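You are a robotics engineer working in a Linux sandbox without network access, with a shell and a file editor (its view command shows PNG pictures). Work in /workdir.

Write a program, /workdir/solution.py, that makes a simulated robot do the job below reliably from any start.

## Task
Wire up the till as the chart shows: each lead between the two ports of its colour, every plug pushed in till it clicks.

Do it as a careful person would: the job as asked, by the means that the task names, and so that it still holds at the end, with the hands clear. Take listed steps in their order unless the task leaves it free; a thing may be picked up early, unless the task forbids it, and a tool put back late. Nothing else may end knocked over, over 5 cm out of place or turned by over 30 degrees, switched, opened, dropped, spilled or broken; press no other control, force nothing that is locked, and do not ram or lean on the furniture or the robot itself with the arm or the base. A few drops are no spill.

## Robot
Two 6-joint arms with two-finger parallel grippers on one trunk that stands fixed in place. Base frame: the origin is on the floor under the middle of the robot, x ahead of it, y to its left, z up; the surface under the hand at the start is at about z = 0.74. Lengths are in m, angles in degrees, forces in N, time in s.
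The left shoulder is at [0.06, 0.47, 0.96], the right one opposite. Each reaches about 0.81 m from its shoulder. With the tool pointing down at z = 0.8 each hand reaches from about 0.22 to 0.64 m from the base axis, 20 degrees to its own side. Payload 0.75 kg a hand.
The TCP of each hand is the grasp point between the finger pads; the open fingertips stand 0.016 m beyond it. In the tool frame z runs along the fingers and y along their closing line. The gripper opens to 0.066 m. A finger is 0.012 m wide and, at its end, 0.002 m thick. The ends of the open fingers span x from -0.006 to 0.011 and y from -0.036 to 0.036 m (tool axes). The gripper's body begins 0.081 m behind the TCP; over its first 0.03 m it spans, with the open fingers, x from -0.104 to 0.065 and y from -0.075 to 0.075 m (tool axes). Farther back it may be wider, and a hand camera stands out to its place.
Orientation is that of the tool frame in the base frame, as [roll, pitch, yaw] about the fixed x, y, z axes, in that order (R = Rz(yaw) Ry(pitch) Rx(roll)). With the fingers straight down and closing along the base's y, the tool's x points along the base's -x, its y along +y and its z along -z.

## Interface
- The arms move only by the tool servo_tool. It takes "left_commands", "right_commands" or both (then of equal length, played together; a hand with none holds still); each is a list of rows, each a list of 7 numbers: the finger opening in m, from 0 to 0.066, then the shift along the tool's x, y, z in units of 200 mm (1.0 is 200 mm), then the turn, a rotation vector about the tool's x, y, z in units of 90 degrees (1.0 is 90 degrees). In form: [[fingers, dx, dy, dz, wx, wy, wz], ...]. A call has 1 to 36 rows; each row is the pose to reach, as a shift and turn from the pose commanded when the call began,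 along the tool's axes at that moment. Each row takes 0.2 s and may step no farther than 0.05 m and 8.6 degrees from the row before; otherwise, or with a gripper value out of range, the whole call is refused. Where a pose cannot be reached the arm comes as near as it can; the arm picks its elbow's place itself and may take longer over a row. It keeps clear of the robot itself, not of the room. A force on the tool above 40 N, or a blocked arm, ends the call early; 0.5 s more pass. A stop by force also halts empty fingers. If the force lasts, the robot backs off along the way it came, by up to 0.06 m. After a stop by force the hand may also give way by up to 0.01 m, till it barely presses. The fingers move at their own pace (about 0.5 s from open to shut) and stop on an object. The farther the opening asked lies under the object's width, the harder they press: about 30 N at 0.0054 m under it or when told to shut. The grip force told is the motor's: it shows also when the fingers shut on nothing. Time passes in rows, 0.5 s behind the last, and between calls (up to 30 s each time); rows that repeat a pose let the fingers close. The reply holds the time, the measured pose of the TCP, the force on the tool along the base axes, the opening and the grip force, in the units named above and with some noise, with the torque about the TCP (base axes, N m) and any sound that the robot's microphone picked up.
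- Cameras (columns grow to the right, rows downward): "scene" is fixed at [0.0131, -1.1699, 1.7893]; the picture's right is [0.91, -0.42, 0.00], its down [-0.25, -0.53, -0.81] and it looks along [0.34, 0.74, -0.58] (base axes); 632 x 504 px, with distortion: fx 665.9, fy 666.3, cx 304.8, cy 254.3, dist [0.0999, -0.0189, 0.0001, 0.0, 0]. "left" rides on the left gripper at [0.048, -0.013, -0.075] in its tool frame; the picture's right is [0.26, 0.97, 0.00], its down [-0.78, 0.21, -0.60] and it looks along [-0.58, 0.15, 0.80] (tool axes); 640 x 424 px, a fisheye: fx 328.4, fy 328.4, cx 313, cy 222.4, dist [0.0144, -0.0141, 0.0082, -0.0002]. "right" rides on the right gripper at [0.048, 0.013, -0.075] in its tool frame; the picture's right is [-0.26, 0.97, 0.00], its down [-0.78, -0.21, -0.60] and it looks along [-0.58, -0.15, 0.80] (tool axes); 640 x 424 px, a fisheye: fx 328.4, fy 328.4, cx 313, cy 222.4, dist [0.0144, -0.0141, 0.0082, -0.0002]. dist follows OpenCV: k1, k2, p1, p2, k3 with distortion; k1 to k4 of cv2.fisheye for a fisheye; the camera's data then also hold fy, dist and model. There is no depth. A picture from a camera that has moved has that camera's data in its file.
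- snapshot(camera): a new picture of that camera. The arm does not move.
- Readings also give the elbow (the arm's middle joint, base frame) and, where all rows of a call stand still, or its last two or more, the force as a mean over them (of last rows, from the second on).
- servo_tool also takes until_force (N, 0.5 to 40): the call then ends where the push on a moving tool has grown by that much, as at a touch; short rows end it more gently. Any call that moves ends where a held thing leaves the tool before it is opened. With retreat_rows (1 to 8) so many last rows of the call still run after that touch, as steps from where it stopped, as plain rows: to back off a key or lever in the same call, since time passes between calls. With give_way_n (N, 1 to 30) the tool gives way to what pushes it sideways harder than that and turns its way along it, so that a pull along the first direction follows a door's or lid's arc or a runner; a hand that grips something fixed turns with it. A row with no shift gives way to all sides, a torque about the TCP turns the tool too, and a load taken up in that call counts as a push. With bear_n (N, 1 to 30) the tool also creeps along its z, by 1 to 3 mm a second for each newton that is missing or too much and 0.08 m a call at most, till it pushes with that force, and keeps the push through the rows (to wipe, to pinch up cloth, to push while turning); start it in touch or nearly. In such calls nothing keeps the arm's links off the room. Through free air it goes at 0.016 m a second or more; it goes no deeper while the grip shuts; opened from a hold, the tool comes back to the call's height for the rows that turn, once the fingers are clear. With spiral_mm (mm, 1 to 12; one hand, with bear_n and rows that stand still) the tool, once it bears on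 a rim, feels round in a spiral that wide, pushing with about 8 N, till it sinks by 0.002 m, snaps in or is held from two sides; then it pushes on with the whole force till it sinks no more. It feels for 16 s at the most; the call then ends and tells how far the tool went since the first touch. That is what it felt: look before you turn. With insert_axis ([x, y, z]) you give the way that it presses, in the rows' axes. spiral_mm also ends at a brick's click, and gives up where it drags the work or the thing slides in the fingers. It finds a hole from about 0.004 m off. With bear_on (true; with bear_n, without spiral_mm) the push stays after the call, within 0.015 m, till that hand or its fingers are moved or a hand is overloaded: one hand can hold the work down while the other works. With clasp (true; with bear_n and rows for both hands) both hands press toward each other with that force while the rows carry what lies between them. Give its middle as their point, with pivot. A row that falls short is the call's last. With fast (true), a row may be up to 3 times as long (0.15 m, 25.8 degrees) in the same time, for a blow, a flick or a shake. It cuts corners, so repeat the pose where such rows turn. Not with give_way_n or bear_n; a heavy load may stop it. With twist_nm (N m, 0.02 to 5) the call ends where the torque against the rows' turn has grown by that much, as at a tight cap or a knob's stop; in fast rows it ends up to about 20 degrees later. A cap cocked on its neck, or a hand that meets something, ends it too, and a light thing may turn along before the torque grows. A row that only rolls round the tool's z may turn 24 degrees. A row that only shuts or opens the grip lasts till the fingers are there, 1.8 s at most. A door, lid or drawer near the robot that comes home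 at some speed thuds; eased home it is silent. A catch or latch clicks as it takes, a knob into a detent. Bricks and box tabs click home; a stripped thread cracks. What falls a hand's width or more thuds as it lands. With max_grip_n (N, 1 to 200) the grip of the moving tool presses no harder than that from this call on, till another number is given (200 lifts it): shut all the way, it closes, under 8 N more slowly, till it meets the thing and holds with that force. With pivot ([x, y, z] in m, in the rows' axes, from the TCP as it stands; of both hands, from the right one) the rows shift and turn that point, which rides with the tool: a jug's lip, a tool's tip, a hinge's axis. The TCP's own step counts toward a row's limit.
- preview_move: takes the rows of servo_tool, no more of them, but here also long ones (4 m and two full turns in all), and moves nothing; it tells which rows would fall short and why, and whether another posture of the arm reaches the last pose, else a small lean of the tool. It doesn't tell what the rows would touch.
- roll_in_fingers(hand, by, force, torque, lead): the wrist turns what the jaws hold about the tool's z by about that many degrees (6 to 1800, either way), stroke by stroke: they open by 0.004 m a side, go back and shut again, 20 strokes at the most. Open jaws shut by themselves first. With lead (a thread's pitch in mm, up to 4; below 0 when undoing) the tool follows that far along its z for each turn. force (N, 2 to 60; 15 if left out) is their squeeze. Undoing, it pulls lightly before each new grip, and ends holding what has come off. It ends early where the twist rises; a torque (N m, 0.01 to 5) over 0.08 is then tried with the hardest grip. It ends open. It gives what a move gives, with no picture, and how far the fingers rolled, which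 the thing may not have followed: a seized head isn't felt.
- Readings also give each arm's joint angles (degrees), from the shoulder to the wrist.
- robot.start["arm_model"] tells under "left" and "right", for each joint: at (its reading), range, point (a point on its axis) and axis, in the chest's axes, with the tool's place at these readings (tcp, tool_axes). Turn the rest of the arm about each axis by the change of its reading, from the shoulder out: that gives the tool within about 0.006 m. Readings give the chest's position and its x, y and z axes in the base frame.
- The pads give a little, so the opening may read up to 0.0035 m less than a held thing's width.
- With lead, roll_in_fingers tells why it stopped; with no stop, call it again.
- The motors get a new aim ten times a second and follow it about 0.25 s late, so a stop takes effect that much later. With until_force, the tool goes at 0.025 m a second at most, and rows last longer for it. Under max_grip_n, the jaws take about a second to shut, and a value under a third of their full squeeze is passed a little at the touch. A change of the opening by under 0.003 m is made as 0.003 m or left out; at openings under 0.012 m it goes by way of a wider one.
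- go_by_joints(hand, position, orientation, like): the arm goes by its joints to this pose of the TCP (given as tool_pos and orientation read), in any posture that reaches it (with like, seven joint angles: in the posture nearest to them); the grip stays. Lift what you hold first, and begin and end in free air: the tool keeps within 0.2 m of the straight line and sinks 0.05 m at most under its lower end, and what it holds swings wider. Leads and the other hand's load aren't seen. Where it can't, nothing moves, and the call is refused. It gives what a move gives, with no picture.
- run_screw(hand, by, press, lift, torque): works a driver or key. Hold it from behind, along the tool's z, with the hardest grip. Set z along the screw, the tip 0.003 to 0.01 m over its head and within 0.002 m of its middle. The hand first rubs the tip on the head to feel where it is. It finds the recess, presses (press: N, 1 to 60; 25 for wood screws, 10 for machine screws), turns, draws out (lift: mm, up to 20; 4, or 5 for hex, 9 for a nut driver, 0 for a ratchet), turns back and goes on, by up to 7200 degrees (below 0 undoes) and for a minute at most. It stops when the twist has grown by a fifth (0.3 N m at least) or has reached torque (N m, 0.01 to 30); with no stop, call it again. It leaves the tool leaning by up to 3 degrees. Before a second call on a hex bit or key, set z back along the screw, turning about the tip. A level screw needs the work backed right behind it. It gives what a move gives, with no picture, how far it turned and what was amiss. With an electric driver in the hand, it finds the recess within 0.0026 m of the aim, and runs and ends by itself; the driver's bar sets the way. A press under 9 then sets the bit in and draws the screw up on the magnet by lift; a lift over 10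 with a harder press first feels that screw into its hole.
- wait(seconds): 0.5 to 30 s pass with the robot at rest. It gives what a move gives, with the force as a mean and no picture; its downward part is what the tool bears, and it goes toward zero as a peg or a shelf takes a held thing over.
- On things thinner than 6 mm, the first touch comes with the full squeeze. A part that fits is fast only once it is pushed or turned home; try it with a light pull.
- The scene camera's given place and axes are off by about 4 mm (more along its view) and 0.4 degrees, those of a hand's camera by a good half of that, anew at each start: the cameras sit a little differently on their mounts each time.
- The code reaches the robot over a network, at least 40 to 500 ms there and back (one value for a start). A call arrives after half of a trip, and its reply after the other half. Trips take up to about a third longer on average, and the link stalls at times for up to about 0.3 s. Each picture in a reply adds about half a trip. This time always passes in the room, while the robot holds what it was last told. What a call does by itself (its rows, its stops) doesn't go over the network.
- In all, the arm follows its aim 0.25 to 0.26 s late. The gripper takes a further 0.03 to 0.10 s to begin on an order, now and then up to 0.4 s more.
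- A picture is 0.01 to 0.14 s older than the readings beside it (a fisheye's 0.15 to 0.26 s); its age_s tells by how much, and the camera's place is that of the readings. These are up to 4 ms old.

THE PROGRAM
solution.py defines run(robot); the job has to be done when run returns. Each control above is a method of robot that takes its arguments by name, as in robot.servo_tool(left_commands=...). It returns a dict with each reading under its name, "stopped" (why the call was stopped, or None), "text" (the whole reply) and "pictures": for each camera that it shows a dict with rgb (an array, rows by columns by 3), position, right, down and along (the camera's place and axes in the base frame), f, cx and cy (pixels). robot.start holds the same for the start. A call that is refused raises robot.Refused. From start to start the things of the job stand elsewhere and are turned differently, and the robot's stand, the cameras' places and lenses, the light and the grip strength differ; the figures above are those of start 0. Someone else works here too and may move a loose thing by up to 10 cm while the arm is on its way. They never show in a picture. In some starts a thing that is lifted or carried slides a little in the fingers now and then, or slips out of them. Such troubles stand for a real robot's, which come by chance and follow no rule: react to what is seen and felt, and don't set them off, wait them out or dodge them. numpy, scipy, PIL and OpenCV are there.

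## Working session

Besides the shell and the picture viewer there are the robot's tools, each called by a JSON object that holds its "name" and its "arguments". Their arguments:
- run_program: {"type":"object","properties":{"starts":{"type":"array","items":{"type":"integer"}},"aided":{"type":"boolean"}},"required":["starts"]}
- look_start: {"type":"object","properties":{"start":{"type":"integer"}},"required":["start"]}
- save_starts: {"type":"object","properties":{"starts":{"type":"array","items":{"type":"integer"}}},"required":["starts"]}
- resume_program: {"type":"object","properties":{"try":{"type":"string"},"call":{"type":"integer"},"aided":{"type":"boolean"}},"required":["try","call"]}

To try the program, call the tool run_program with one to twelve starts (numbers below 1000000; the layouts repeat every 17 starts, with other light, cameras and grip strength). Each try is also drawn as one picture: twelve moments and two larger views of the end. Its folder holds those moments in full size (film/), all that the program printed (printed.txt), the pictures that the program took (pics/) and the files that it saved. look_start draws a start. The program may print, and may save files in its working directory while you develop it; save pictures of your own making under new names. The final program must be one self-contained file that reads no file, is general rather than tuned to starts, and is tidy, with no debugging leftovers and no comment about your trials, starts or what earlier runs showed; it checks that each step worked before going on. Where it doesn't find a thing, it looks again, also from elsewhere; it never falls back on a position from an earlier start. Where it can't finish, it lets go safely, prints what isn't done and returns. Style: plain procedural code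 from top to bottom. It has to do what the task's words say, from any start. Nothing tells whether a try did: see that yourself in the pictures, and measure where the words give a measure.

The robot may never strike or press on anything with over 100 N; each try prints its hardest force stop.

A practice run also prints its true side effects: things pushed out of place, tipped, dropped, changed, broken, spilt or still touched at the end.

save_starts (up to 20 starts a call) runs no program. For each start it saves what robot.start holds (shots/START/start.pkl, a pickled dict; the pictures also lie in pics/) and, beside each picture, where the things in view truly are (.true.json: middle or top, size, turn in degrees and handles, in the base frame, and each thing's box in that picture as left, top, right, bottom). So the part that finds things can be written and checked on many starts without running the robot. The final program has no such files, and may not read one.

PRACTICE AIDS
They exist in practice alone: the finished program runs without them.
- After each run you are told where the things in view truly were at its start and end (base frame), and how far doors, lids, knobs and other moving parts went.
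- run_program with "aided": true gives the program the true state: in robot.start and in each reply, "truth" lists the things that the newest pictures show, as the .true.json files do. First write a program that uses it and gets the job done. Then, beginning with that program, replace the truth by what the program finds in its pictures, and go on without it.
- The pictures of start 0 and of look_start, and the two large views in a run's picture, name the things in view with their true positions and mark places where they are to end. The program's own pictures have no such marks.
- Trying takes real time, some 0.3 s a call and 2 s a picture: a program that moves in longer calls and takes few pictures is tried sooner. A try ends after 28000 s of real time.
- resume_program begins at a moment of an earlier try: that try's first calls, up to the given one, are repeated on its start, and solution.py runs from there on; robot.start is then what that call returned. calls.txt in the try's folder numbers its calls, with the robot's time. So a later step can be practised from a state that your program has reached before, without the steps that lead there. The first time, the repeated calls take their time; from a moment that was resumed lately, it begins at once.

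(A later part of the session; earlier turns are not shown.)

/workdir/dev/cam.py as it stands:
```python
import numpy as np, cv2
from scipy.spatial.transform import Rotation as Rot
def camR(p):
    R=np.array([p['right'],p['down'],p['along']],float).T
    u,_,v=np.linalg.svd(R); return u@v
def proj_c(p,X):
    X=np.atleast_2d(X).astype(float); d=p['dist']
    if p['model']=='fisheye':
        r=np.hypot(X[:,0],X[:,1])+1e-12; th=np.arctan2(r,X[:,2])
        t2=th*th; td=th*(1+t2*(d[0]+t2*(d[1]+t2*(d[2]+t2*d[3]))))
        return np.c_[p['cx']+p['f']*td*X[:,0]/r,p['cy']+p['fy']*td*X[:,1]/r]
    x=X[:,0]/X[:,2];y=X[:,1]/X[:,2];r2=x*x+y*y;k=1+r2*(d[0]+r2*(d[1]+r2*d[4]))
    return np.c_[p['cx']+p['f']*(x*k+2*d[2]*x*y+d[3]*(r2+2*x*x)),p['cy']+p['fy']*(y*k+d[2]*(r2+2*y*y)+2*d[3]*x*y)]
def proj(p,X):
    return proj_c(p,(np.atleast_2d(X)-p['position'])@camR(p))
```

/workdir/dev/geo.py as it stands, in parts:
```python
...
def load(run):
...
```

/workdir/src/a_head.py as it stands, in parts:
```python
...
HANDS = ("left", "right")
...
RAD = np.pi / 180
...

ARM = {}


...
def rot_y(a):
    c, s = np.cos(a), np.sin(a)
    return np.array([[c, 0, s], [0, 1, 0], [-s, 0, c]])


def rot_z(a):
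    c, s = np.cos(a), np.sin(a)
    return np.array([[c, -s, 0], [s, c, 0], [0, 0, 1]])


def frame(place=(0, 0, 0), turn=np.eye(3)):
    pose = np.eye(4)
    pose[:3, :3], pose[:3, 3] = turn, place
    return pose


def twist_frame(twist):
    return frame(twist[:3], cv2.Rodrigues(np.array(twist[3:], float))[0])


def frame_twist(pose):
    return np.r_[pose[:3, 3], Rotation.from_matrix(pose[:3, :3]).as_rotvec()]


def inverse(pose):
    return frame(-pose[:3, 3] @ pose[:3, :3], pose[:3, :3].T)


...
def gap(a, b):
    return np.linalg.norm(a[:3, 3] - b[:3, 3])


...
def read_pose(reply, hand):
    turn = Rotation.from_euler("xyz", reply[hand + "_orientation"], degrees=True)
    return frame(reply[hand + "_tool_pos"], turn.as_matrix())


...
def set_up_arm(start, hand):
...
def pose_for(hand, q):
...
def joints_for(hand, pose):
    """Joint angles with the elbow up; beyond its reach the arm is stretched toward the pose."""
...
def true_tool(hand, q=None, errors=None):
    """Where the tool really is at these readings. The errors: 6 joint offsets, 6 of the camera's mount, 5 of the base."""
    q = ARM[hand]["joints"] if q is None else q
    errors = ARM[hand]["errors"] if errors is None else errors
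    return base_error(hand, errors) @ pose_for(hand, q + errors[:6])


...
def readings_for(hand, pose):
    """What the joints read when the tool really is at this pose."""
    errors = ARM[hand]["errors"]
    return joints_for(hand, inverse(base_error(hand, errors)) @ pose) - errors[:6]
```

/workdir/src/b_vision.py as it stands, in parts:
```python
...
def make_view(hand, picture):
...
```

```bash
cd /workdir && cat src/b_vision.py
```

```text
# ---------------------------------------------------------------- pictures

def wood_gain(rgb):
    """Gains for red, green and blue that give the table top its usual colour."""
    hue, sat, value = cv2.split(cv2.cvtColor(np.float32(rgb) / 255, cv2.COLOR_RGB2HSV))
    wood = np.float32(rgb[(hue > 22) & (hue < 44) & (sat > 0.18) & (sat < 0.62) & (value > 0.25) & (value < 0.95)])
    return WOOD / WOOD[1] / np.median(wood / wood[:, 1:2], axis=0) if len(wood) > 2000 else np.ones(3)


def fisheye(lens, angle):
    k, a2 = lens["dist"], angle * angle
    return 1 + a2 * (k[0] + a2 * (k[1] + a2 * (k[2] + a2 * k[3])))


def to_rays(lens, pixels):
    flat = (pixels - [lens["cx"], lens["cy"]]) / [lens["f"], lens["fy"]]
    angle = radius = np.linalg.norm(flat, axis=-1, keepdims=True)
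    for _ in range(4):
        angle = radius / fisheye(lens, angle)
    return np.concatenate([unit(flat) * np.sin(angle), np.cos(angle)], axis=-1)


def to_pixels(lens, points):
    angle = np.arccos(np.clip(unit(points)[..., 2:], -1, 1))
    return unit(points[..., :2]) * angle * fisheye(lens, angle) * [lens["f"], lens["fy"]] + [lens["cx"], lens["cy"]]


def sample(image, pixels, outside=0.0):
    return ndimage.map_coordinates(np.float32(image), [pixels[..., 1], pixels[..., 0]], order=1, cval=outside)


def outline(image, mask, colour):
    """Points on the rim of a colour's patches, to a fraction of a pixel, with their outward directions."""
    rows, cols = np.nonzero(mask & ~ndimage.binary_erosion(mask, border_value=1))
    down, right = np.gradient(cv2.GaussianBlur(np.float32(mask), (0, 0), 1.2))
    out = -np.c_[right[rows, cols], down[rows, cols]]
    keep = np.linalg.norm(out, axis=1) > 0.08
    points, out = np.c_[cols, rows][keep].astype(float), unit(out[keep])
    tint = cv2.GaussianBlur(image @ np.float32(TINT[colour]), (0, 0), 0.6)
    steps = np.linspace(-3, 3, 13)
    for _ in range(2):
        across = sample(tint, points[:, None] + steps[:, None] * out[:, None])
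        low = across[:, -3:].mean(axis=1)
        rise = np.maximum(across[:, :3].mean(axis=1) - low, 1e-3)
        share = np.clip((across - low[:, None]) / rise[:, None], -0.1, 1.1)
        move = 0.5 * (share.sum(axis=1) - share[:, 0] / 2 - share[:, -1] / 2) - 3
        points = points + np.clip(move, -2, 2)[:, None] * out
    keep = (rise > 10) & (abs(move) < 0.7) & (points > 4).all(axis=1) & (points < np.array(mask.shape[::-1]) - 5).all(axis=1)
    return points[keep], out[keep]


def make_view(hand, picture):
    arm = ARM[hand]
    lens = {key: picture[key] for key in ("f", "fy", "cx", "cy", "dist")}
    image = np.float32(picture["rgb"] * arm["gain"])
    hue, sat, value = cv2.split(cv2.cvtColor(cv2.GaussianBlur(image, (0, 0), 0.7) / 255, cv2.COLOR_RGB2HSV))
    view = {"hand": hand, "lens": lens, "mask": {}, "edges": {}, "sat": sat, "value": value,
            "joints": joints_for(hand, camera_pose(picture) @ inverse(arm["mount"]))}
    for colour, (first, last, least) in HUE.items():
        mask = ((hue - first) % 360 < last - first) & (sat > least) & (sat * value > 0.07)
        points, out = outline(image, mask, colour)
        rays = to_rays(lens, points)
        view["mask"][colour] = mask
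        view["edges"][colour] = rays, unit(to_rays(lens, points + out) - rays)
    view["camera"] = true_camera(hand, view["joints"])
    return view


# ---------------------------------------------------------------- fitting plugs and ports to outlines

def box_distance(points, half, rounding):
    over = abs(points) - np.array(half) + rounding
    return np.linalg.norm(np.maximum(over, 0), axis=-1) + np.minimum(over.max(axis=-1), 0) - rounding


def plug_distance(colour, points):
    behind = -points[..., 0] - BODY[colour][0]
    cone = np.hypot(points[..., 1], points[..., 2]) - BOOT[1] + (BOOT[1] - BOOT[2]) * behind / BOOT[0]
    boot = np.maximum(cone, np.maximum(behind - BOOT[0], -behind - 0.002))
    return np.minimum(box_distance(points, BODY[colour], ROUNDING), boot)


def slope(distance, points):
    return unit(np.stack([distance(points + d) - distance(points - d) for d in np.eye(points.shape[1]) * 2e-4], axis=1))


def plug_rim(colour, eye, rays):
    """For each ray: by how much it misses the plug, where it comes nearest, and the outward direction there."""
    depth, span = -rays @ eye, 0.03
    for count in (21, 7, 7):
        trials = depth[:, None] + np.linspace(-span, span, count)
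        miss = plug_distance(colour, eye + trials[..., None] * rays[:, None])
        depth, span = trials[np.arange(len(rays)), miss.argmin(axis=1)], 2 * span / (count - 1)
    points = eye + depth[:, None] * rays
    out = slope(lambda p: plug_distance(colour, p), points)
    out = unit(out - rays * np.sum(out * rays, axis=1, keepdims=True))
    on_plug = points[:, 0] > 0.002 - BODY[colour][0] - BOOT[0]
    return np.where(on_plug, miss.min(axis=1) + 0.0008 * depth, 1.0), points, out


def plate_distance(colour, points):
    return np.maximum(box_distance(points, PLATE[:2], PLATE[2]), -box_distance(points, HOLE[colour][:2], HOLE[colour][2]))


def plate_rim(colour, eye, rays):
    depth = -eye[0] / np.maximum(rays[:, 0], 1e-3)
    points = eye + depth[:, None] * rays
    flat = np.c_[np.zeros(len(rays)), slope(lambda p: plate_distance(colour, p), points[:, 1:])]
    out = unit(np.cross(np.cross([1, 0, 0], flat), rays))
    lean = np.sum(out * flat, axis=1)
    return plate_distance(colour, points[:, 1:]) * abs(lean) - 0.0009 * depth, points, out * np.sign(lean)[:, None]


def fit(view, colour, rim, guess, spread, gates=(6, 4, 3, 2, 1.5, 1.5), start=None):
    """Moves a pose till its shape lies on the colour's outline. The spread tells how far (m) and by how
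    many degrees it may be off the guess, along its own axes. Gives the pose and the length of rim matched (m)."""
    rays, outs = view["edges"][colour]
    pose = guess if start is None else start
    toward = apply(inverse(view["camera"]), pose[:3, 3])
    near = (np.linalg.norm(np.cross(rays, toward), axis=1) < 0.036) & (rays @ toward > 0)
    rays, outs = rays[near], outs[near]
    pixel = np.linalg.norm(toward) / view["lens"]["f"]
    firmness = 1 / (np.array(spread) * [1, 1, 1, RAD, RAD, RAD]) ** 2
    if len(rays) < 12:
        return pose, 0.0
    for gate in gates:
        camera = inverse(pose) @ view["camera"]
        miss, points, out = rim(colour, camera[:3, 3], rays @ camera[:3, :3].T)
        agrees = np.sum(out * (outs @ camera[:3, :3].T), axis=1) > 0.7
        weight = agrees * np.clip(1 - (miss / pixel / gate) ** 2, 0, 1) ** 2
        rows = np.c_[out, np.cross(points, out)]
        weighted = rows.T * weight / (0.8 * pixel) ** 2
        off = frame_twist(inverse(guess) @ pose)
        pose = pose @ twist_frame(np.linalg.solve(weighted @ rows + np.diag(firmness), weighted @ miss - firmness * off))
    return pose, np.sum(weight > 0.2) * pixel


def plug_points(colour):
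    """Points whose hulls make up a plug's body and its boot."""
    corners = np.array(np.meshgrid([-1, 1], [-1, 1], [-1, 1])).reshape(3, -1).T
    body = (corners[:, None] * (np.array(BODY[colour]) - 0.002 * (1 - np.eye(3)))).reshape(-1, 3)
    ring = np.array([[0, np.cos(a), np.sin(a)] for a in np.arange(8) * np.pi / 4])
    back = np.array([-BODY[colour][0], 0, 0])
    return body, np.vstack([back + ring * BOOT[1], back - [BOOT[0], 0, 0] + ring * BOOT[2]])


def lying_plug(colour, x, y, yaw, on_side):
    return frame([x, y, TABLE_Z + BODY[colour][1 if on_side else 2]], rot_z(yaw) @ rot_x(on_side * np.pi / 2))


def draw_hull(shape, pixels):
    canvas = np.zeros(shape, np.uint8)
    cv2.fillConvexPoly(canvas, cv2.convexHull(np.int32(np.round(pixels * 8))), 1, shift=3)
    return canvas


def match_plug(view, colour, spot, free):
    """The likeliest poses of a plug lying near a spot on the table, by matching its silhouette to the free mask."""
    eye, step = view["camera"][:3, 3], 0.001
    along = unit(spot - eye)
    right = unit(np.cross(along, view["camera"][:3, 1]))
    axes = np.array([right, np.cross(along, right)])
    grid = (np.stack(np.meshgrid(np.arange(101), np.arange(101)), axis=-1) - 50) * step
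    patch = sample(free, to_pixels(view["lens"], apply(inverse(view["camera"]), spot + grid @ axes)))
    found = []
    for on_side in (False, True)[:1 + (colour != "red")]:
        for yaw in np.arange(0, 360, 12) * RAD:
            pose = lying_plug(colour, *spot[:2], yaw, on_side)
            ways = [apply(pose, part) - eye for part in plug_points(colour)]
            body, boot = [draw_hull((71, 71), (w * ((spot - eye) @ along / (w @ along))[:, None]) @ axes.T / step + 35) for w in ways]
            whole = body | boot
            pattern = np.float32(whole) + 1.5 * (whole - body) - 0.8 * (cv2.dilate(whole, np.ones((7, 7))) - whole)
            _, score, _, best = cv2.minMaxLoc(cv2.matchTemplate(patch, np.float32(pattern), cv2.TM_CCORR))
            way = spot + (np.array(best) - 15) * step @ axes - eye
            place = eye + way * (spot[2] - eye[2]) / way[2]
            found.append((score / pattern.clip(0).sum(), on_side, lying_plug(colour, *place[:2], yaw, on_side)))
    return sorted(found, key=lambda f: -f[0])


def plug_look(view, colour, pose):
    """How well a plug at this pose explains the picture: the share of its body and of its boot in its colour,
    the share of that colour where its metal tip would be, and its silhouette."""
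    mask = view["mask"][colour]
    local = inverse(view["camera"]) @ pose
    body, boot = [draw_hull(mask.shape, to_pixels(view["lens"], apply(local, part))) > 0 for part in plug_points(colour)]
    return mask[body].sum() / max(body.sum(), 1), mask[boot & ~body].mean() if (boot & ~body).any() else 1.0, body | boot


def find_plugs(view, colour, rough=False):
    """The plugs of a colour that lie on the table, each as a dict with its pose. Rough: the camera's pose is still in doubt."""
    free = view["mask"][colour].copy()
    eye, turn = view["camera"][:3, 3], view["camera"][:3, :3]
    thickness = cv2.distanceTransform(np.uint8(free), cv2.DIST_L2, 5)
    rows, cols = np.nonzero((thickness > 2.5) & (thickness >= cv2.dilate(thickness, np.ones((7, 7)))))
    rays = to_rays(view["lens"], np.c_[cols, rows].astype(float)) @ turn.T
    depth = (TABLE_Z + 0.0065 - eye[2]) / np.minimum(rays[:, 2], -1e-3)
    spots, radius = eye + rays * depth[:, None], thickness[rows, cols] * depth / view["lens"]["f"]
    likely = (radius > 0.0042) & (radius < 0.017) & (depth < 0.5) & (rays[:, 2] < -0.3) & (spots[:, 0] < 0.72)
    spread = (0.02, 0.02, 0.02, 4, 4, 20) if rough else (0.01, 0.01, 0.002, 4, 3, 20)
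    plugs, tried = [], []
    for i in sorted(np.nonzero(likely)[0], key=lambda i: -radius[i]):
        if not free[rows[i], cols[i]] or any(np.linalg.norm(spots[i] - t) < 0.012 for t in tried):
            continue
        tried.append(spots[i])
        matches, fits = match_plug(view, colour, spots[i], free), []
        for score, on_side, guess in matches:
            if score < max(0.5, matches[0][0] - 0.12) or len(fits) == 4:
                break
            if any(on_side == f["on_side"] and guess[:3, 0] @ f["pose"][:3, 0] > 0.8 for f in fits):
                continue
            order = [0, 2, 1, 3, 5, 4] if on_side else range(6)
            pose, rim = fit(view, colour, plug_rim, guess, np.array(spread)[order])
            body, boot, shape = plug_look(view, colour, pose)
            off = abs(pose[2, 3] - guess[2, 3]) / spread[2]
            fits.append({"colour": colour, "pose": pose, "on_side": on_side, "rim": rim, "filled": body, "shape": shape,
                         "merit": rim / 0.11 + body + 0.5 * boot - 0.02 * off ** 2 - 0.04 * on_side})
        best = max(fits, key=lambda f: f["merit"], default=None)
        if best and best["rim"] > 0.045 and best["filled"] > 0.7 and free[best["shape"]].mean() > 0.6:
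            free &= ~best.pop("shape")
            plugs.append(best)
    return plugs


def find_ports(view, colour, rough=False):
    """The poses of the empty ports of a colour that are wholly in sight."""
    eye, turn = view["camera"][:3, 3], view["camera"][:3, :3]
    labels, _ = ndimage.label(view["mask"][colour])
    ports = []
    for label, box in enumerate(ndimage.find_objects(labels), 1):
        patch = labels[box] == label
        if not 80 < patch.sum() < 12000:
            continue
        pixels = np.argwhere(patch)[:, ::-1] + [box[1].start, box[0].start]
        hull = cv2.convexHull(np.int32(pixels))
        area = cv2.contourArea(hull) + cv2.arcLength(hull, True) / 2
        ray = turn @ to_rays(view["lens"], pixels.mean(axis=0))
        if not 0.5 < patch.sum() / area < 0.97 or ray[0] < 0.2:
            continue
        fits = []
        for yaw in (0, -25 * RAD, 25 * RAD):
            facing = max(ray @ rot_z(yaw)[:, 0], 0.1)
            place = eye + ray * view["lens"]["f"] * np.sqrt(4 * PLATE[0] * PLATE[1] * facing / area)
            if abs(place[2] - PORT_Z) > 0.06 or not 0.3 < place[0] < 0.75:
                continue
            if not rough:
                place = eye + ray * (PORT_Z - eye[2]) / ray[2] if ray[2] < -0.25 else place
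            spread = (0.03, 0.03, 0.03, 4, 4, 15) if rough else (0.02, 0.02, 0.002, 0.3, 0.3, 15)
            pose, rim = fit(view, colour, plate_rim, frame(place, rot_z(yaw)), spread, (8, 5, 3, 2, 1.5, 1.5))
            whole = (cv2.arcLength(hull, True) + 2 * np.sqrt(np.pi * max(area - patch.sum(), 0))) * gap(pose, view["camera"]) / view["lens"]["f"]
            fits.append((rim / whole, pose))
        share, pose = max(fits, key=lambda f: f[0], default=(0, None))
        if share > 0.55 and abs(pose[2, 3] - PORT_Z) < (0.04 if rough else 0.008) and plate_look(view, colour, pose):
            ports.append(pose)
    return ports


def plate_look(view, colour, pose):
    """Whether the picture shows this colour all over the plate, but neither in its hole nor around it."""
    grid = np.array(np.meshgrid(np.linspace(-0.018, 0.018, 25), np.linspace(-0.014, 0.014, 21))).reshape(2, -1).T
    seen = sample(view["mask"][colour], to_pixels(view["lens"], apply(inverse(view["camera"]) @ pose, np.c_[np.zeros(len(grid)), grid])))
    distance, hole = plate_distance(colour, grid), box_distance(grid, HOLE[colour][:2], HOLE[colour][2]) < -0.0015
    return seen[distance < -0.0015].mean() > 0.88 and seen[hole].mean() < 0.5 and seen[(distance > 0.0015) & ~hole].mean() < 0.25


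# ---------------------------------------------------------------- calibration

def group_sightings(views, rough):
    """Gathers what the views show into landmarks: (height, [(view, place in its camera's frame), ...])."""
    marks = []
    for view in views:
        view["camera"] = true_camera(view["hand"], view["joints"])
        for colour in COLOURS:
            sights = [("port", PORT_Z, pose) for pose in find_ports(view, colour, rough)]
            sights += [("plug", TABLE_Z + BODY[colour][1 if p["on_side"] else 2], p["pose"])
                       for p in find_plugs(view, colour, rough) if p["filled"] > 0.88 and p["rim"] > 0.07]
            for kind, height, pose in sights:
                sight = (view, apply(inverse(view["camera"]), pose[:3, 3]))
                marks.append({"kind": (kind, colour), "height": height, "sights": [sight]})
    return marks


def mark_place(mark):
    return np.median([apply(true_camera(view["hand"], view["joints"]), local) for view, local in mark["sights"]], axis=0)


def merge_marks(marks, reach):
    """Joins sightings of one kind from different views, the nearest first."""
    marks = [dict(mark, place=mark_place(mark)) for mark in marks]
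    while True:
        pairs = [(np.linalg.norm(a["place"] - b["place"]) / reach[a["kind"][0]], i, j)
                 for i, a in enumerate(marks) for j, b in enumerate(marks[:i])
                 if a["kind"] == b["kind"] and not any(u is v for u, _ in a["sights"] for v, _ in b["sights"])]
        if not pairs or min(pairs)[0] > 1:
            return marks
        _, i, j = min(pairs)
        other = marks.pop(i)
        marks[j]["sights"] = marks[j]["sights"] + other["sights"]
        marks[j]["place"] = mark_place(marks[j])


def adjust(views, marks):
    """Finds the arms' errors that make all sightings of each landmark agree."""
    spread = np.r_[np.array([1, 0.7, 0.7, 3, 2, 3]) * RAD, [0.0012] * 3, [0.2 * RAD] * 3, [0.003] * 3, [0.4 * RAD] * 2]
    sights = [(k, next(i for i, v in enumerate(views) if v is view), local)
              for k, mark in enumerate(marks) for view, local in mark["sights"]]
    which, where, local = (np.array(column) for column in zip(*sights))
    heights = np.array([mark["height"] for mark in marks])
    sure = np.array([0.0005 if mark["kind"][0] == "port" else 0.001 for mark in marks])
    ranges = np.linalg.norm(local, axis=1, keepdims=True)
    ways = local / ranges

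    def misfit(x):
        errors = dict(zip(HANDS, x.reshape(2, -1) * spread))
        cameras = np.array([true_camera(v["hand"], v["joints"], errors[v["hand"]]) for v in views])[where]
        places = np.einsum("nij,nj->ni", cameras[:, :3, :3], local) + cameras[:, :3, 3]
        along = np.einsum("nij,nj->ni", cameras[:, :3, :3], ways)
        outer = along[:, :, None] * along[:, None, :]
        root = (np.eye(3) - outer) / (0.0003 + 0.0015 * ranges[..., None]) + outer / (0.15 * ranges[..., None] ** 2)
        info, pull = np.zeros((len(marks), 3, 3)), np.zeros((len(marks), 3))
        info[:, 2, 2], pull[:, 2] = 1 / sure ** 2, heights / sure ** 2
        np.add.at(info, which, root @ root)
        np.add.at(pull, which, np.einsum("nij,nj->ni", root @ root, places))
        best = np.linalg.solve(info, pull[..., None])[..., 0]
        return np.r_[np.einsum("nij,nj->ni", root, places - best[which]).ravel(), (best[:, 2] - heights) / sure, x]

    x = np.concatenate([ARM[hand]["errors"] / spread for hand in HANDS])
    for loss in ("soft_l1", "cauchy"):
        x = least_squares(misfit, x, loss=loss, f_scale=2.0, max_nfev=25).x
    for hand, errors in zip(HANDS, x.reshape(2, -1) * spread):
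        ARM[hand]["errors"] = errors
    return np.median(abs(misfit(x)[:3 * len(sights)]))


def calibrate(views):
    """Works out the arms' errors from the plugs and ports in the views. Gives the landmarks."""
    sightings = group_sightings(views, True)
    adjust(views, sightings)
    adjust(views, merge_marks(sightings, {"port": 0.05, "plug": 0.015}))
    adjust(views, merge_marks(sightings, {"port": 0.03, "plug": 0.012}))
    marks = merge_marks(group_sightings(views, False), {"port": 0.02, "plug": 0.008})
    return marks, adjust(views, marks)
```

```bash
cd /workdir && cat dev/lib.py dev/t9.py dev/base2.py dev/e2.py dev/sheet.py
```

```text
import pickle, time, json, glob, sys
for _f in sorted(glob.glob('/workdir/src/[a-h]_*.py')): exec(compile(open(_f).read(),_f,'exec'))
np.set_printoptions(precision=4,suppress=True,linewidth=200)
def draw(view,rgb,plugs=(),ports=()):
    im=np.ascontiguousarray(rgb[:,:,::-1])
    for p in plugs:
        loc=inverse(view['camera'])@p['pose']
        for part in plug_points(p['colour']):
            cv2.polylines(im,[cv2.convexHull(np.int32(to_pixels(view['lens'],apply(loc,part))*8))],True,(255,255,0) if p.get('on_side') else (255,0,255),1,cv2.LINE_AA,3)
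    for T in ports:
        P=np.array([[0,a*PLATE[0],b*PLATE[1]] for a,b in((1,1),(1,-1),(-1,-1),(-1,1))])
        cv2.polylines(im,[np.int32(to_pixels(view['lens'],apply(inverse(view['camera'])@T,P))*8)],True,(255,255,255),1,cv2.LINE_AA,3)
    return im
def sheet(ims,name='out/a.png',c=3):
    ims=list(ims)
    while len(ims)%c: ims.append(ims[0]*0)
    cv2.imwrite(name,np.vstack([np.hstack(ims[i:i+c]) for i in range(0,len(ims),c)]))
exec(open('dev/lib.py').read())
for s in (0,7):
    L=pickle.load(open(f'runs/004_start{s}/log.pkl','rb'))
    for h in HANDS: set_up_arm(L[0],h)
    print({k:v for k,v in ARM['left'].items() if k in('upper','fore','tool','crank','shoulder')})
    P=[(h,p) for d in L[1:] for h,p in d['pictures'].items()]
    t=time.time(); V=[make_view(h,p) for h,p in P]; print('views',time.time()-t)
    for sub in (V[0::4],V[1::4],V):
        for h in HANDS: ARM[h]['errors']=np.zeros(17)
        t=time.time(); marks,res=calibrate(sub); print('time',time.time()-t,len(marks),'res',res)
        for h in HANDS:
            e=ARM[h]['errors']; print(h,(e[:6]/RAD).round(2),(e[6:9]*1000).round(1),(e[9:12]/RAD).round(2),(e[12:15]*1000).round(1),(e[15:]/RAD).round(2))
        if sub is V:
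          for m in sorted(marks,key=lambda m:m['kind']): print('  ',m['kind'],len(m['sights']),mark_place(m),np.std([apply(true_camera(v['hand'],v['joints']),l) for v,l in m['sights']],axis=0)*1000)
import numpy as np, cv2, pickle, time
from scipy.spatial.transform import Rotation as Rot
np.set_printoptions(precision=4,suppress=True,linewidth=200)
J=[0,1,3,4,5,6]
SG={'left':-1,'right':1}
def Rz(a): c,s=np.cos(a),np.sin(a); return np.array([[c,-s,0],[s,c,0],[0,0,1.]])
def Ry(a): c,s=np.cos(a),np.sin(a); return np.array([[c,0,s],[0,1.,0],[-s,0,c]])
def rpy(o): return Rot.from_euler('xyz',o,degrees=True).as_matrix()
def toolR(yaw,tilt): return Rz(np.radians(yaw))@Ry(np.pi-np.radians(tilt))
UP=np.array([0.0595,0,0.3]); FORE=0.3; TOOL=0.1997
def sh(h): return np.array([0.06,-0.47*SG[h],0.96])
def fk(h,q):
    s=SG[h]; R=Rz(s*q[0])@Ry(q[1]); p=sh(h)+R@UP; R=R@Ry(q[2]); p=p+R[:,2]*FORE
    R=R@Rz(s*q[3])@Ry(q[4])@Rz(s*q[5]); return p+R[:,2]*TOOL,R
def ik(h,p,R):
    s=SG[h]; w=np.array(p)-R[:,2]*TOOL-sh(h); az=np.arctan2(w[1],w[0]); r=np.hypot(w[0],w[1]); d=np.linalg.norm(w)
    L=np.linalg.norm(UP); b=np.arctan2(UP[0],UP[2]); c=(d*d-L*L-FORE**2)/(2*L*FORE)
    if abs(c)>1: return None
    e=np.arccos(c); q2=np.arctan2(r,w[2])-np.arctan2(FORE*np.sin(e),L+FORE*np.cos(e))-b; q3=e+b
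    M=(Rz(az)@Ry(q2+q3)).T@R
    return np.array([s*az,q2,q3,s*np.arctan2(M[1,2],M[0,2]),np.arccos(np.clip(M[2,2],-1,1)),s*np.arctan2(M[2,1],-M[2,0])])
def okq(q):
    if q is None: return False
    d=np.degrees(q); return d[1]<67 and 28<d[2]<170 and abs(d[3])<110 and 10<d[4]<122 and abs(d[5])<168
LOG=[]; S={}
def note(tag,r):
    d={k:v for k,v in r.items()}
    d['pictures']={c:dict(p) for c,p in r.get('pictures',{}).items()}
    d['tag']=tag; d['cmd']={h:(S[h]['p'].copy(),S[h]['R'].copy()) for h in S}
    LOG.append(d); return r
def dump(): pickle.dump(LOG,open('log.pkl','wb'))
def init(robot):
    for h in ('left','right'):
        S[h]=dict(p=np.array(robot.start[h+'_tool_pos']),R=rpy(robot.start[h+'_orientation']),g=0.066)
    note('start',robot.start)
def send(robot,h,poses,g=None,tag='move',quiet=False,**kw):
    s=S[h]; g=s['g'] if g is None else g
    for k in range(0,len(poses),36):
        ps=poses[k:k+36]
        rows=[[float(x) for x in (g,*(s['R'].T@(p-s['p'])/0.2),*(Rot.from_matrix(s['R'].T@R).as_rotvec()/(np.pi/2)))] for p,R in ps]
        r=robot.servo_tool(**{h+'_commands':rows},**kw)
        s.update(p=np.array(ps[-1][0],float),R=ps[-1][1],g=g); note(tag,r)
    e=np.array(r[h+'_tool_pos'])-s['p']; qc=ik(h,s['p'],s['R'])
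    ex=[l for l in r['text'].split('\n') if l.split(':')[0] not in r or 'reach' in l or 'sound' in l or 'stopped' in l]
    if not quiet: print(tag,h,'t',r['time_s'],'err',(e*1000).round(1),'dq',(np.array(r[h+'_joint angles'])[J]-np.degrees(qc)).round(1),'F',r[h+'_ft_force'],'w',r[h+'_gripper_width'],r['stopped'],ex)
    return r
def jpath(h,p,R,step=0.04,ang=7):
    s=S[h]; q0=ik(h,s['p'],s['R']); q1=ik(h,p,R); n=1
    while True:
        P=[fk(h,q0+(q1-q0)*i/n) for i in range(n+1)]
        if all(np.linalg.norm(b[0]-a[0])<step and np.degrees(Rot.from_matrix(a[1].T@b[1]).magnitude())<ang for a,b in zip(P,P[1:])): return P[1:]
        n+=1
def line(h,p,R,step=0.04,ang=7):
    s=S[h]; d=np.array(p)-s['p']; w=Rot.from_matrix(s['R'].T@R).as_rotvec()
    n=int(max(1,np.ceil(np.linalg.norm(d)/step),np.ceil(np.degrees(np.linalg.norm(w))/ang)))
    return [(s['p']+d*i/n,s['R']@Rot.from_rotvec(w*i/n).as_matrix()) for i in range(1,n+1)]
def snap(robot,h,tag='snap'):
    r=robot.snapshot(camera=h); note(tag,r); return r['pictures'][h]
def run(robot):
    init(robot)
    T={}
    for t in robot.start['truth']: T.setdefault(t['name'],[]).append(t)
    fx=min(T[n][0]['centre'][0]-d for n,d in (('receipt printer',0.09),('till computer',0.1)) if n in T)
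    rng=np.random.default_rng(1)
    send(robot,'right',jpath('right',[0.28,-0.40,1.0],toolR(0,0)))
    for h in ('left','right'):
        s=-SG[h]; k=0
        if h=='right': send(robot,'left',jpath('left',[0.28,0.42,1.0],toolR(0,0)))
        while k<22:
            p=np.array([rng.uniform(0.24,fx-0.08),s*rng.uniform(-0.1,0.3),rng.uniform(0.81,0.98)])
            yaw=rng.uniform(-100,100); tilt=rng.uniform(-15,35 if p[2]<0.87 else 10)
            R=toolR(yaw,tilt); q=ik(h,p,R)
            if not okq(q): continue
            look=p[:2]+0.2*np.array([np.cos(np.radians(yaw)),np.sin(np.radians(yaw))])
            if abs(look[1])>0.25: continue
            if p[2]<0.92 and (p[0]-0.075*abs(np.sin(np.radians(yaw)))<0.22): continue
            P=jpath(h,p,R)
            if min(x[0][2] for x in P)<0.805 or max(x[0][0] for x in P)>fx-0.07: continue
            send(robot,h,P+[P[-1]]*2); snap(robot,h); k+=1
            note('after',robot.wait(seconds=0.5))
    h='right'; R=toolR(0,20); p0=np.array([fx-0.1,-0.15,0.82])
    send(robot,h,jpath(h,p0,R))
    for ax in (2,1,0):
        for d in [0,2,4,6,8,12,16,20,16,12,8,6,4,2,0,-2,-4]:
            p=p0.copy(); p[ax]+=d/1000; send(robot,h,[(p,R)]*2,tag=f'step{ax} {d}')
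    for i in range(3): 
        r=note('wait',robot.wait(seconds=3)); print(r['right_tool_pos'],r['right_ft_force'])
    dump()
import sys,glob,cv2,numpy as np,os
run=sys.argv[1]; sel=sys.argv[2:]
fs=sorted(glob.glob(f'{run}/pics/*.png'))
if len(sel)==2 and sel[0]=='-r':
    a,b=map(int,sel[1].split(':')); fs=[f for f in fs if a<=int(os.path.basename(f).split('_')[0])<=b]
elif sel: fs=[f for f in fs if str(int(os.path.basename(f).split('_')[0])) in sel]
ims=[]
for f in fs[:12]:
    im=cv2.resize(cv2.imread(f),(640,424)); cv2.putText(im,os.path.basename(f)[:-4],(5,20),0,0.7,(255,255,255),2); ims.append(im)
c=3 if len(ims)>4 else 2
while len(ims)%c: ims.append(ims[0]*0)
cv2.imwrite('out/sheet.png',np.vstack([np.hstack(ims[i:i+c]) for i in range(0,len(ims),c)]))
print([os.path.basename(f) for f in fs])
```

View /workdir/start0/pics/000_scene.png

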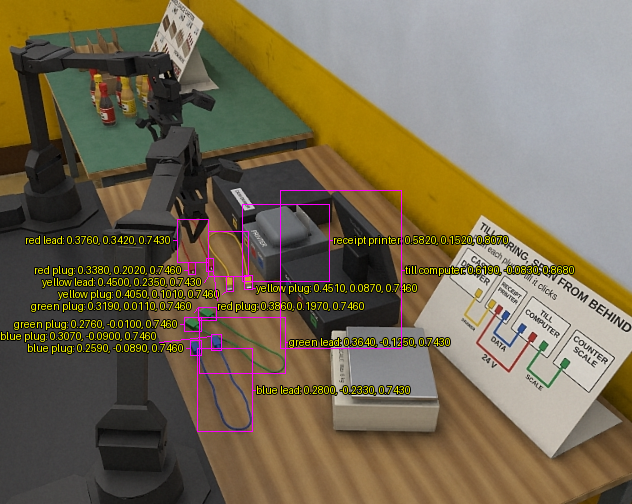

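```bash
cd /workdir && cat runs/004_start0/printed.txt | tail -30; cat shots/0/pics/000_scene.true.json | head -c 6000; ls shots/0 shots/0/pics; cat dev/geo.py
```

```text
step1 20 right t 309.4 err [ 0.2 -0.3  5.4] dq [-0.2 -0.9  0.3  0.6 -0.1 -0.7] F [-6.6, -10.3, 1.7] w 0.0661 None []
step1 16 right t 310.9 err [0.6 3.3 5.1] dq [ 0.  -0.4 -0.5  0.7  0.3 -0.6] F [1.9, 3.6, 3.7] w 0.0661 None []
step1 12 right t 312.3 err [-0.4  2.6  1.6] dq [ 0.1  0.  -0.5  0.9  0.3 -0.5] F [4.0, 5.0, 1.8] w 0.0661 None []
step1 8 right t 313.6 err [-1.5  1.7 -2.2] dq [ 0.1  0.5 -0.5  1.   0.5 -0.5] F [4.5, 7.7, -0.5] w 0.0661 None []
step1 6 right t 315.2 err [-1.6  1.5 -3.6] dq [ 0.1  0.7 -0.5  0.9  0.5 -0.5] F [4.6, 8.1, -2.1] w 0.0661 None []
step1 4 right t 316.7 err [-2.2  1.8 -4.7] dq [ 0.1  0.8 -0.6  1.   0.5 -0.4] F [5.7, 8.7, -2.8] w 0.0661 None []
step1 2 right t 318.1 err [-1.8  1.3 -6.3] dq [ 0.1  1.  -0.6  1.   0.4 -0.6] F [7.1, 9.8, -3.1] w 0.0661 None []
step1 0 right t 319.6 err [-2.9  0.4 -8.4] dq [ 0.2  1.3 -0.4  0.9  0.4 -0.5] F [6.6, 10.4, -3.6] w 0.0661 None []
step1 -2 right t 320.9 err [-3.2  0.  -9. ] dq [ 0.1  1.4 -0.4  1.   0.5 -0.5] F [6.9, 10.1, -5.6] w 0.0661 None []
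step1 -4 right t 322.3 err [-2.5  0.1 -9.9] dq [ 0.   1.5 -0.5  0.9  0.4 -0.5] F [8.1, 10.5, -5.0] w 0.0661 None []
step0 0 right t 323.8 err [-2.8 -3.5 -9.6] dq [-0.2  1.   0.3  0.8 -0.  -0.7] F [2.2, 1.3, -5.2] w 0.0661 None []
step0 2 right t 325.1 err [-3.9 -2.3 -8.3] dq [ 0.   0.8  0.4  0.7 -0.1 -0.4] F [-3.4, -3.1, -4.8] w 0.0661 None []
step0 4 right t 326.5 err [-3.8 -1.7 -7. ] dq [ 0.   0.6  0.3  0.8 -0.2 -0.5] F [-3.0, -2.7, -4.8] w 0.0661 None []
step0 6 right t 327.9 err [-3.7 -1.6 -5.5] dq [ 0.   0.4  0.5  0.8 -0.2 -0.5] F [-3.8, -4.7, -3.7] w 0.0661 None []
step0 8 right t 329.2 err [-2.7  0.  -2.8] dq [ 0.   0.2  0.2  0.7 -0.1 -0.5] F [-4.7, -4.9, -1.7] w 0.0661 None []
step0 12 right t 330.6 err [-2.7  0.2 -0.5] dq [ 0.  -0.2  0.3  0.7 -0.2 -0.5] F [-5.8, -6.1, -1.0] w 0.0661 None []
step0 16 right t 332.0 err [-1.6  1.   2.8] dq [ 0.1 -0.5  0.3  0.8 -0.1 -0.6] F [-7.5, -7.5, 1.0] w 0.0661 None []
step0 20 right t 333.6 err [-0.9  1.7  5.6] dq [ 0.1 -0.8  0.2  0.8 -0.  -0.6] F [-8.3, -8.2, 1.9] w 0.0661 None []
step0 16 right t 335.0 err [2.9 2.  5.5] dq [-0.3 -0.4 -0.5  1.   0.2 -1. ] F [2.5, 1.1, 3.1] w 0.0661 None []
step0 12 right t 336.4 err [2.  0.9 2. ] dq [-0.3 -0.1 -0.5  0.9  0.3 -0.9] F [4.0, 3.7, 1.7] w 0.0661 None []
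step0 8 right t 337.8 err [ 0.9  0.9 -0.6] dq [-0.2  0.3 -0.6  0.9  0.4 -0.9] F [4.8, 5.9, -0.7] w 0.0661 None []
step0 6 right t 339.2 err [ 0.6 -0.2 -2.2] dq [-0.3  0.5 -0.5  1.   0.3 -0.9] F [6.0, 7.1, 0.2] w 0.0661 None []
step0 4 right t 340.6 err [ 0.2 -0.2 -3.7] dq [-0.2  0.7 -0.6  1.   0.3 -0.8] F [6.5, 7.1, -1.8] w 0.0661 None []
step0 2 right t 341.9 err [ 0.1 -0.9 -5.1] dq [-0.3  0.9 -0.5  1.   0.4 -1. ] F [6.7, 7.3, -3.0] w 0.0661 None []
step0 0 right t 343.5 err [ 0.3 -0.9 -6.1] dq [-0.3  1.  -0.5  1.   0.4 -1. ] F [6.5, 7.6, -3.3] w 0.0661 None []
step0 -2 right t 344.9 err [-0.4 -0.9 -7.2] dq [-0.2  1.1 -0.6  0.9  0.3 -0.8] F [8.0, 8.2, -4.1] w 0.0661 None []
step0 -4 right t 346.3 err [-0.2 -0.7 -7.8] dq [-0.2  1.3 -0.7  0.9  0.4 -0.9] F [7.8, 8.2, -3.7] w 0.0661 None []
[0.3873, -0.1508, 0.8124] [7.1, 8.3, -4.0]
[0.387, -0.1509, 0.8125] [5.1, 6.2, -3.6]
[0.3868, -0.1509, 0.8129] [4.5, 5.0, -4.3]
{"time_s": 0.0, "things": [{"name": "yellow lead", "centre": [0.45, 0.235, 0.743], "corners": [[0.412, 0.124, 0.746], [0.458, 0.111, 0.746], [0.481, 0.324, 0.742], [0.43, 0.33, 0.742]], "top_z": 0.747, "box": [208, 231, 248, 276]}, {"name": "yellow plug", "centre": [0.405, 0.101, 0.746], "size": [0.017, 0.013, 0.053], "yaw": 164.0, "tilt": 90, "foot_top_z": [0.74, 0.753], "box": [226, 276, 233, 291]}, {"name": "yellow plug", "centre": [0.451, 0.087, 0.746], "size": [0.017, 0.013, 0.053], "yaw": 164.0, "tilt": 90, "foot_top_z": [0.74, 0.753], "box": [244, 275, 252, 289]}, {"name": "red lead", "centre": [0.376, 0.342, 0.743], "corners": [[0.341, 0.224, 0.746], [0.388, 0.22, 0.746], [0.401, 0.441, 0.742], [0.369, 0.446, 0.742]], "top_z": 0.747, "box": [177, 219, 208, 262]}, {"name": "red plug", "centre": [0.338, 0.202, 0.746], "size": [0.013, 0.013, 0.05], "yaw": 174.0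, "tilt": 90, "foot_top_z": [0.74, 0.753], "box": [188, 262, 195, 274]}, {"name": "red plug", "centre": [0.386, 0.197, 0.746], "size": [0.013, 0.013, 0.05], "yaw": 175.0, "tilt": 90, "foot_top_z": [0.74, 0.753], "box": [206, 258, 213, 271]}, {"name": "blue lead", "centre": [0.28, -0.233, 0.743], "corners": [[0.258, -0.331, 0.742], [0.294, -0.335, 0.742], [0.306, -0.113, 0.746], [0.258, -0.112, 0.746]], "top_z": 0.747, "box": [197, 348, 252, 431]}, {"name": "blue plug", "centre": [0.259, -0.089, 0.746], "size": [0.017, 0.013, 0.049], "yaw": -1.0, "tilt": 90, "foot_top_z": [0.74, 0.753], "box": [190, 340, 201, 355]}, {"name": "blue plug", "centre": [0.307, -0.09, 0.746], "size": [0.017, 0.013, 0.049], "yaw": -1.0, "tilt": 90, "foot_top_z": [0.74, 0.753], "box": [211, 334, 221, 350]}, {"name": "green lead", "centre": [0.364, -0.125, 0.743], "corners": [[0.286, -0.03, 0.746], [0.396, -0.227, 0.742], [0.424, -0.207, 0.742], [0.329, -0.009, 0.746]], "top_z": 0.747, "box": [199, 317, 285, 373]}, {"name": "green plug", "centre": [0.276, -0.01, 0.746], "size": [0.021, 0.013, 0.049], "yaw": 26.0, "tilt": 90, "foot_top_z": [0.74, 0.753], "box": [184, 317, 201, 331]}, {"name": "green plug", "centre": [0.319, 0.011, 0.746], "size": [0.021, 0.013, 0.049], "yaw": 26.0, "tilt": 90, "foot_top_z": [0.74, 0.753], "box": [198, 307, 216, 320]}, {"name": "receipt printer", "centre": [0.582, 0.152, 0.807], "size": [0.16, 0.18, 0.135], "yaw": -90.0, "tilt": 0, "foot_top_z": [0.74, 0.875], "box": [242, 204, 329, 281]}, {"name": "till computer", "centre": [0.619, -0.083, 0.868], "size": [0.24, 0.2, 0.256], "yaw": -90.0, "tilt": 0, "foot_top_z": [0.74, 0.996], "box": [280, 190, 401, 348]}]}shots/0:
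pics
start.pkl

shots/0/pics:
000_left.json
000_left.png
000_left.true.json
000_right.json
000_right.png
000_right.true.json
000_scene.json
000_scene.png
000_scene.true.json
import sys; sys.path.insert(0,'dev')
from base2 import *
from vis import *
from cam import camR, proj_c
from scipy.optimize import least_squares
import scipy.sparse as sp
COL=['yellow','red','blue','green']
DEV={'cash drawer':0.142,'receipt printer':0.09,'till computer':0.1,'counter scale':0.1}
PORTS=[('cash drawer','yellow',-0.075),('receipt printer','yellow',0.046),('receipt printer','red',0),('receipt printer','blue',-0.046),
 ('till computer','blue',0.065),('till computer','red',0),('till computer','green',-0.065),('counter scale','green',0.05)]
def sd_rect(a,b,w,h,r):
    x=np.abs(a)-w+r;y=np.abs(b)-h+r
    return np.hypot(np.maximum(x,0),np.maximum(y,0))+np.minimum(np.maximum(x,y),0)-r
def sd_plug(P,d):
    L,w,h,r,lb,r0,r1=d
    q=np.abs(P)-np.array([L,w,h])+r
    body=np.linalg.norm(np.maximum(q,0),axis=-1)+np.minimum(q.max(-1),0)-r
    s=-P[...,0]-L; rad=np.hypot(P[...,1],P[...,2])
    boot=np.maximum(rad-(r0+(r1-r0)*s/lb),np.maximum(s-lb,-s-0.002))
    return np.minimum(body,boot)
def ray_plug(o,d,dim):
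    t0=-(d@o); span=0.03; t=t0
    for n in (21,9,9):
        ts=t[:,None]+np.linspace(-span,span,n); s=sd_plug(o+ts[...,None]*d[:,None],dim); k=s.argmin(1); t=ts[np.arange(len(t)),k]; span=2*span/(n-1)
    return s.min(1),t
def load(run):
    L=pickle.load(open(run+'/log.pkl','rb')); G={h:wood_gain(L[0]['pictures'][h]['rgb']) for h in('left','right')}
    T={}
    for d in L:
        for t in d.get('truth',[]):
            if 'lead' not in t['name']: T.setdefault((t['name'],tuple(np.round(t['centre'],3))),t)
    V=[]
    for i,d in enumerate(L):
        if d['tag']!='snap': continue
        h=list(d['pictures'])[0]; p=d['pictures'][h]; img=np.float32(p['rgb']*G[h]); M=masks(img)
        E={}
        for c in COL:
            e,n=outline(img,M[c],c); E[c]=(e,rays(p,e),rays(p,e+n)) if len(e) else (e,np.zeros((0,3)),np.zeros((0,3)))
        V.append(dict(h=h,p=p,M=M,E=E,o=np.array(p['position']),R=camR(p),read=L[i+1] if L[i+1]['tag']=='after' else L[i-1],before=L[i-1],cmd=d['cmd'][h],prev=[x for x in L[:i-1] if x['tag'] in('move','start')][-1]))
    return L,list(T.values()),V
```

```bash
cd /workdir && cat > src/c_motion.py <<'EOF'
# ---------------------------------------------------------------- moving

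def tool_turn(yaw, tilt):
    """The fingers point down and by the tilt toward the heading; the camera looks that way from behind them."""
    return rot_z(yaw) @ rot_y(np.pi - tilt)


def joint_room(hand, pose):
    """By how many degrees the arm stays within its working range at this pose; below zero it does not."""
    q = readings_for(hand, pose) / RAD
    return min((q - JOINT_RANGE[0]).min(), (JOINT_RANGE[1] - q).min())


def between(a, b, step=0.04, turn=7 * RAD):
    """Poses along the straight way from a to b, b included."""
    way = frame_twist(inverse(a) @ b)
    count = int(max(1, np.ceil(np.linalg.norm(way[:3]) / step), np.ceil(np.linalg.norm(way[3:]) / turn)))
    return [a @ twist_frame(way * k / count) for k in range(1, count + 1)]


def take_readings(reply):
    for hand in HANDS:
        ARM[hand]["joints"] = joints_for(hand, read_pose(reply, hand))
        ARM[hand]["width"] = reply[hand + "_gripper_width"]
    return reply


def send(robot, hand, aims, **options):
    """Gives the motors these aims one after the other, in as many rows and calls as that takes."""
    arm = ARM[hand]
    aims = [pose for a, b in zip([arm["aim"]] + aims, aims) for pose in between(a, b, 0.047, 8 * RAD)]
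    for first in range(0, len(aims), 36):
        part = aims[first:first + 36]
        ways = [frame_twist(inverse(arm["aim"]) @ aim) for aim in part]
        rows = [[float(v) for v in (arm["opening"], *way[:3] / 0.2, *way[3:] / (np.pi / 2))] for way in ways]
        reply = take_readings(robot.servo_tool(**{hand + "_commands": rows}, **options))
        arm["aim"] = part[-1]
        if reply["stopped"] or "out of reach" in reply["text"]:
            break
    return reply


def follow(robot, hand, path, rest=2, **options):
    """Takes the joints through these readings. Each joint trails its aim by its friction, so the aim runs ahead."""
    arm = ARM[hand]
    aim, last, way = joints_for(hand, arm["aim"]), arm["joints"], np.zeros(6)
    aims = []
    for q in path:
        moves = abs(q - last) > 0.03 * RAD
        way = np.where(moves, np.sign(q - last), way)
        aim = np.where(moves, q - np.where(way > 0, *arm["lag"]), aim)
        last = np.where(moves, q, last)
        aims.append(pose_for(hand, aim))
    reply = send(robot, hand, aims + aims[-1:] * rest, **options)
    if not reply["stopped"]:
        more = (arm["joints"] - aim - np.where(way > 0, *arm["lag"])) * abs(way)
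        arm["lag"] = arm["lag"] + more * np.where([way > 0, way < 0], 1.0, 0.5)
    return reply


def go_straight(robot, hand, *poses, step=0.03, **options):
    stops = [true_tool(hand), *poses]
    path = [readings_for(hand, pose) for a, b in zip(stops, stops[1:]) for pose in between(a, b, step, 6 * RAD)]
    return follow(robot, hand, path, **options)


def swing(hand, a, b):
    """Readings along the way on which every joint turns evenly."""
    count = int(np.ceil(abs(b - a).max() / (4 * RAD))) + 1
    return [a + (b - a) * k / count for k in range(1, count + 1)]


def go_round(robot, hand, *poses):
    stops = [ARM[hand]["joints"]] + [readings_for(hand, pose) for pose in poses]
    return follow(robot, hand, [q for a, b in zip(stops, stops[1:]) for q in swing(hand, a, b)])


def settle(robot, hand, pose, within=0.0004, tries=4):
    """Corrects the tool till it is at the pose. Gives how far off it stays."""
    for _ in range(tries):
        if gap(true_tool(hand), pose) < within:
            break
        go_straight(robot, hand, pose)
    return gap(true_tool(hand), pose)


def set_fingers(robot, hand, opening, rows=4):
    ARM[hand]["opening"] = opening
    return send(robot, hand, [ARM[hand]["aim"]] * rows)


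def look(robot, hand):
    return make_view(hand, robot.snapshot(camera=hand)["pictures"][hand])


EOF
python - <<'EOF'
import re
s=open('/workdir/src/a_head.py').read()
s=s.replace('''ARM = {}
''','''JOINT_RANGE = np.array([[-170, -100, 28, -110, 10, -168], [170, 67, 170, 110, 122, 168]])

ARM = {}
''')
open('/workdir/src/a_head.py','w').write(s)
EOF
cat > dev/t10.py <<'EOF'
exec(open('dev/lib.py').read())
L=pickle.load(open('shots/0/start.pkl','rb'))
for h in HANDS: set_up_arm(L,h)
S=[(0.28,0.25,0.96,0,-10),(0.31,0.28,0.88,10,20),(0.33,0.28,0.93,-60,0),(0.28,0.03,0.96,0,-10),(0.31,0.02,0.88,-10,20),(0.33,-0.02,0.93,60,0),(0.28,0.40,1.0,0,0)]
for h,s in zip(HANDS,(1,-1)):
    for x,y,z,yaw,t in S:
        T=frame((x,y*s,z),tool_turn(yaw*s*RAD,t*RAD)); print(h,(readings_for(h,T)/RAD).round(0),joint_room(h,T).round())
print(L['arm_model']['left'])
EOF
python dev/t10.py
```

```text
left [ 41.  -1. 111.   7.  77.  39.] 45.0
left [ 48.  -3. 133. -26.  41.  76.] 31.0
left [ 35.   0. 116.   0.  64. -25.] 54.0
left [60. 32. 63.  9. 90. 60.] 32.0
left [ 67.  30.  84. -20.  56.  67.] 37.0
left [ 61.  47.  42.  -0.  92. 121.] 14.0
left [ 18. -23. 125.  -0.  79.  18.] 43.0
right [ 41.  -1. 111.   7.  77.  39.] 45.0
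right [ 48.  -3. 133. -26.  41.  76.] 31.0
right [ 35.   0. 116.   0.  64. -25.] 54.0
right [60. 32. 63.  9. 90. 60.] 32.0
right [ 67.  30.  84. -20.  56.  67.] 37.0
right [ 61.  47.  42.  -0.  91. 121.] 14.0
right [ 18. -23. 125.  -0.  79.  18.] 43.0
{'at': [49.91, 6.05, 0.0, 76.3, 0.04, 98.34, 49.88], 'range': [[-175.0, 175.0], [-104.0, 70.0], [0.0, 0.0], [2.0, 178.0], [-175.0, 175.0], [-105.0, 126.0], [-175.0, 175.0]], 'point': [[0.06, 0.47, -0.048], [0.06, 0.47, 0.0], [0.06, 0.47, 0.0], [0.1185, 0.4005, 0.2921], [0.2462, 0.2489, 0.3187], [0.31, 0.173, 0.332], [0.3091, 0.174, 0.2273]], 'axis': [[0.0, 0.0, -1.0], [0.765, 0.644, 0.0], [0.0, 0.0, 0.0], [0.765, 0.644, 0.0], [-0.6383, 0.7582, -0.1331], [0.7651, 0.6439, -0.0007], [0.0084, -0.0088, 0.9999]], 'slides': [False, False, False, False, False, False, False], 'tcp': [0.3084, 0.1748, 0.1323], 'tool_axes': [[-1.0, -0.0002, 0.0076], [-0.0001, 1.0, 0.0088], [-0.0076, 0.0088, -0.9999]]}
```

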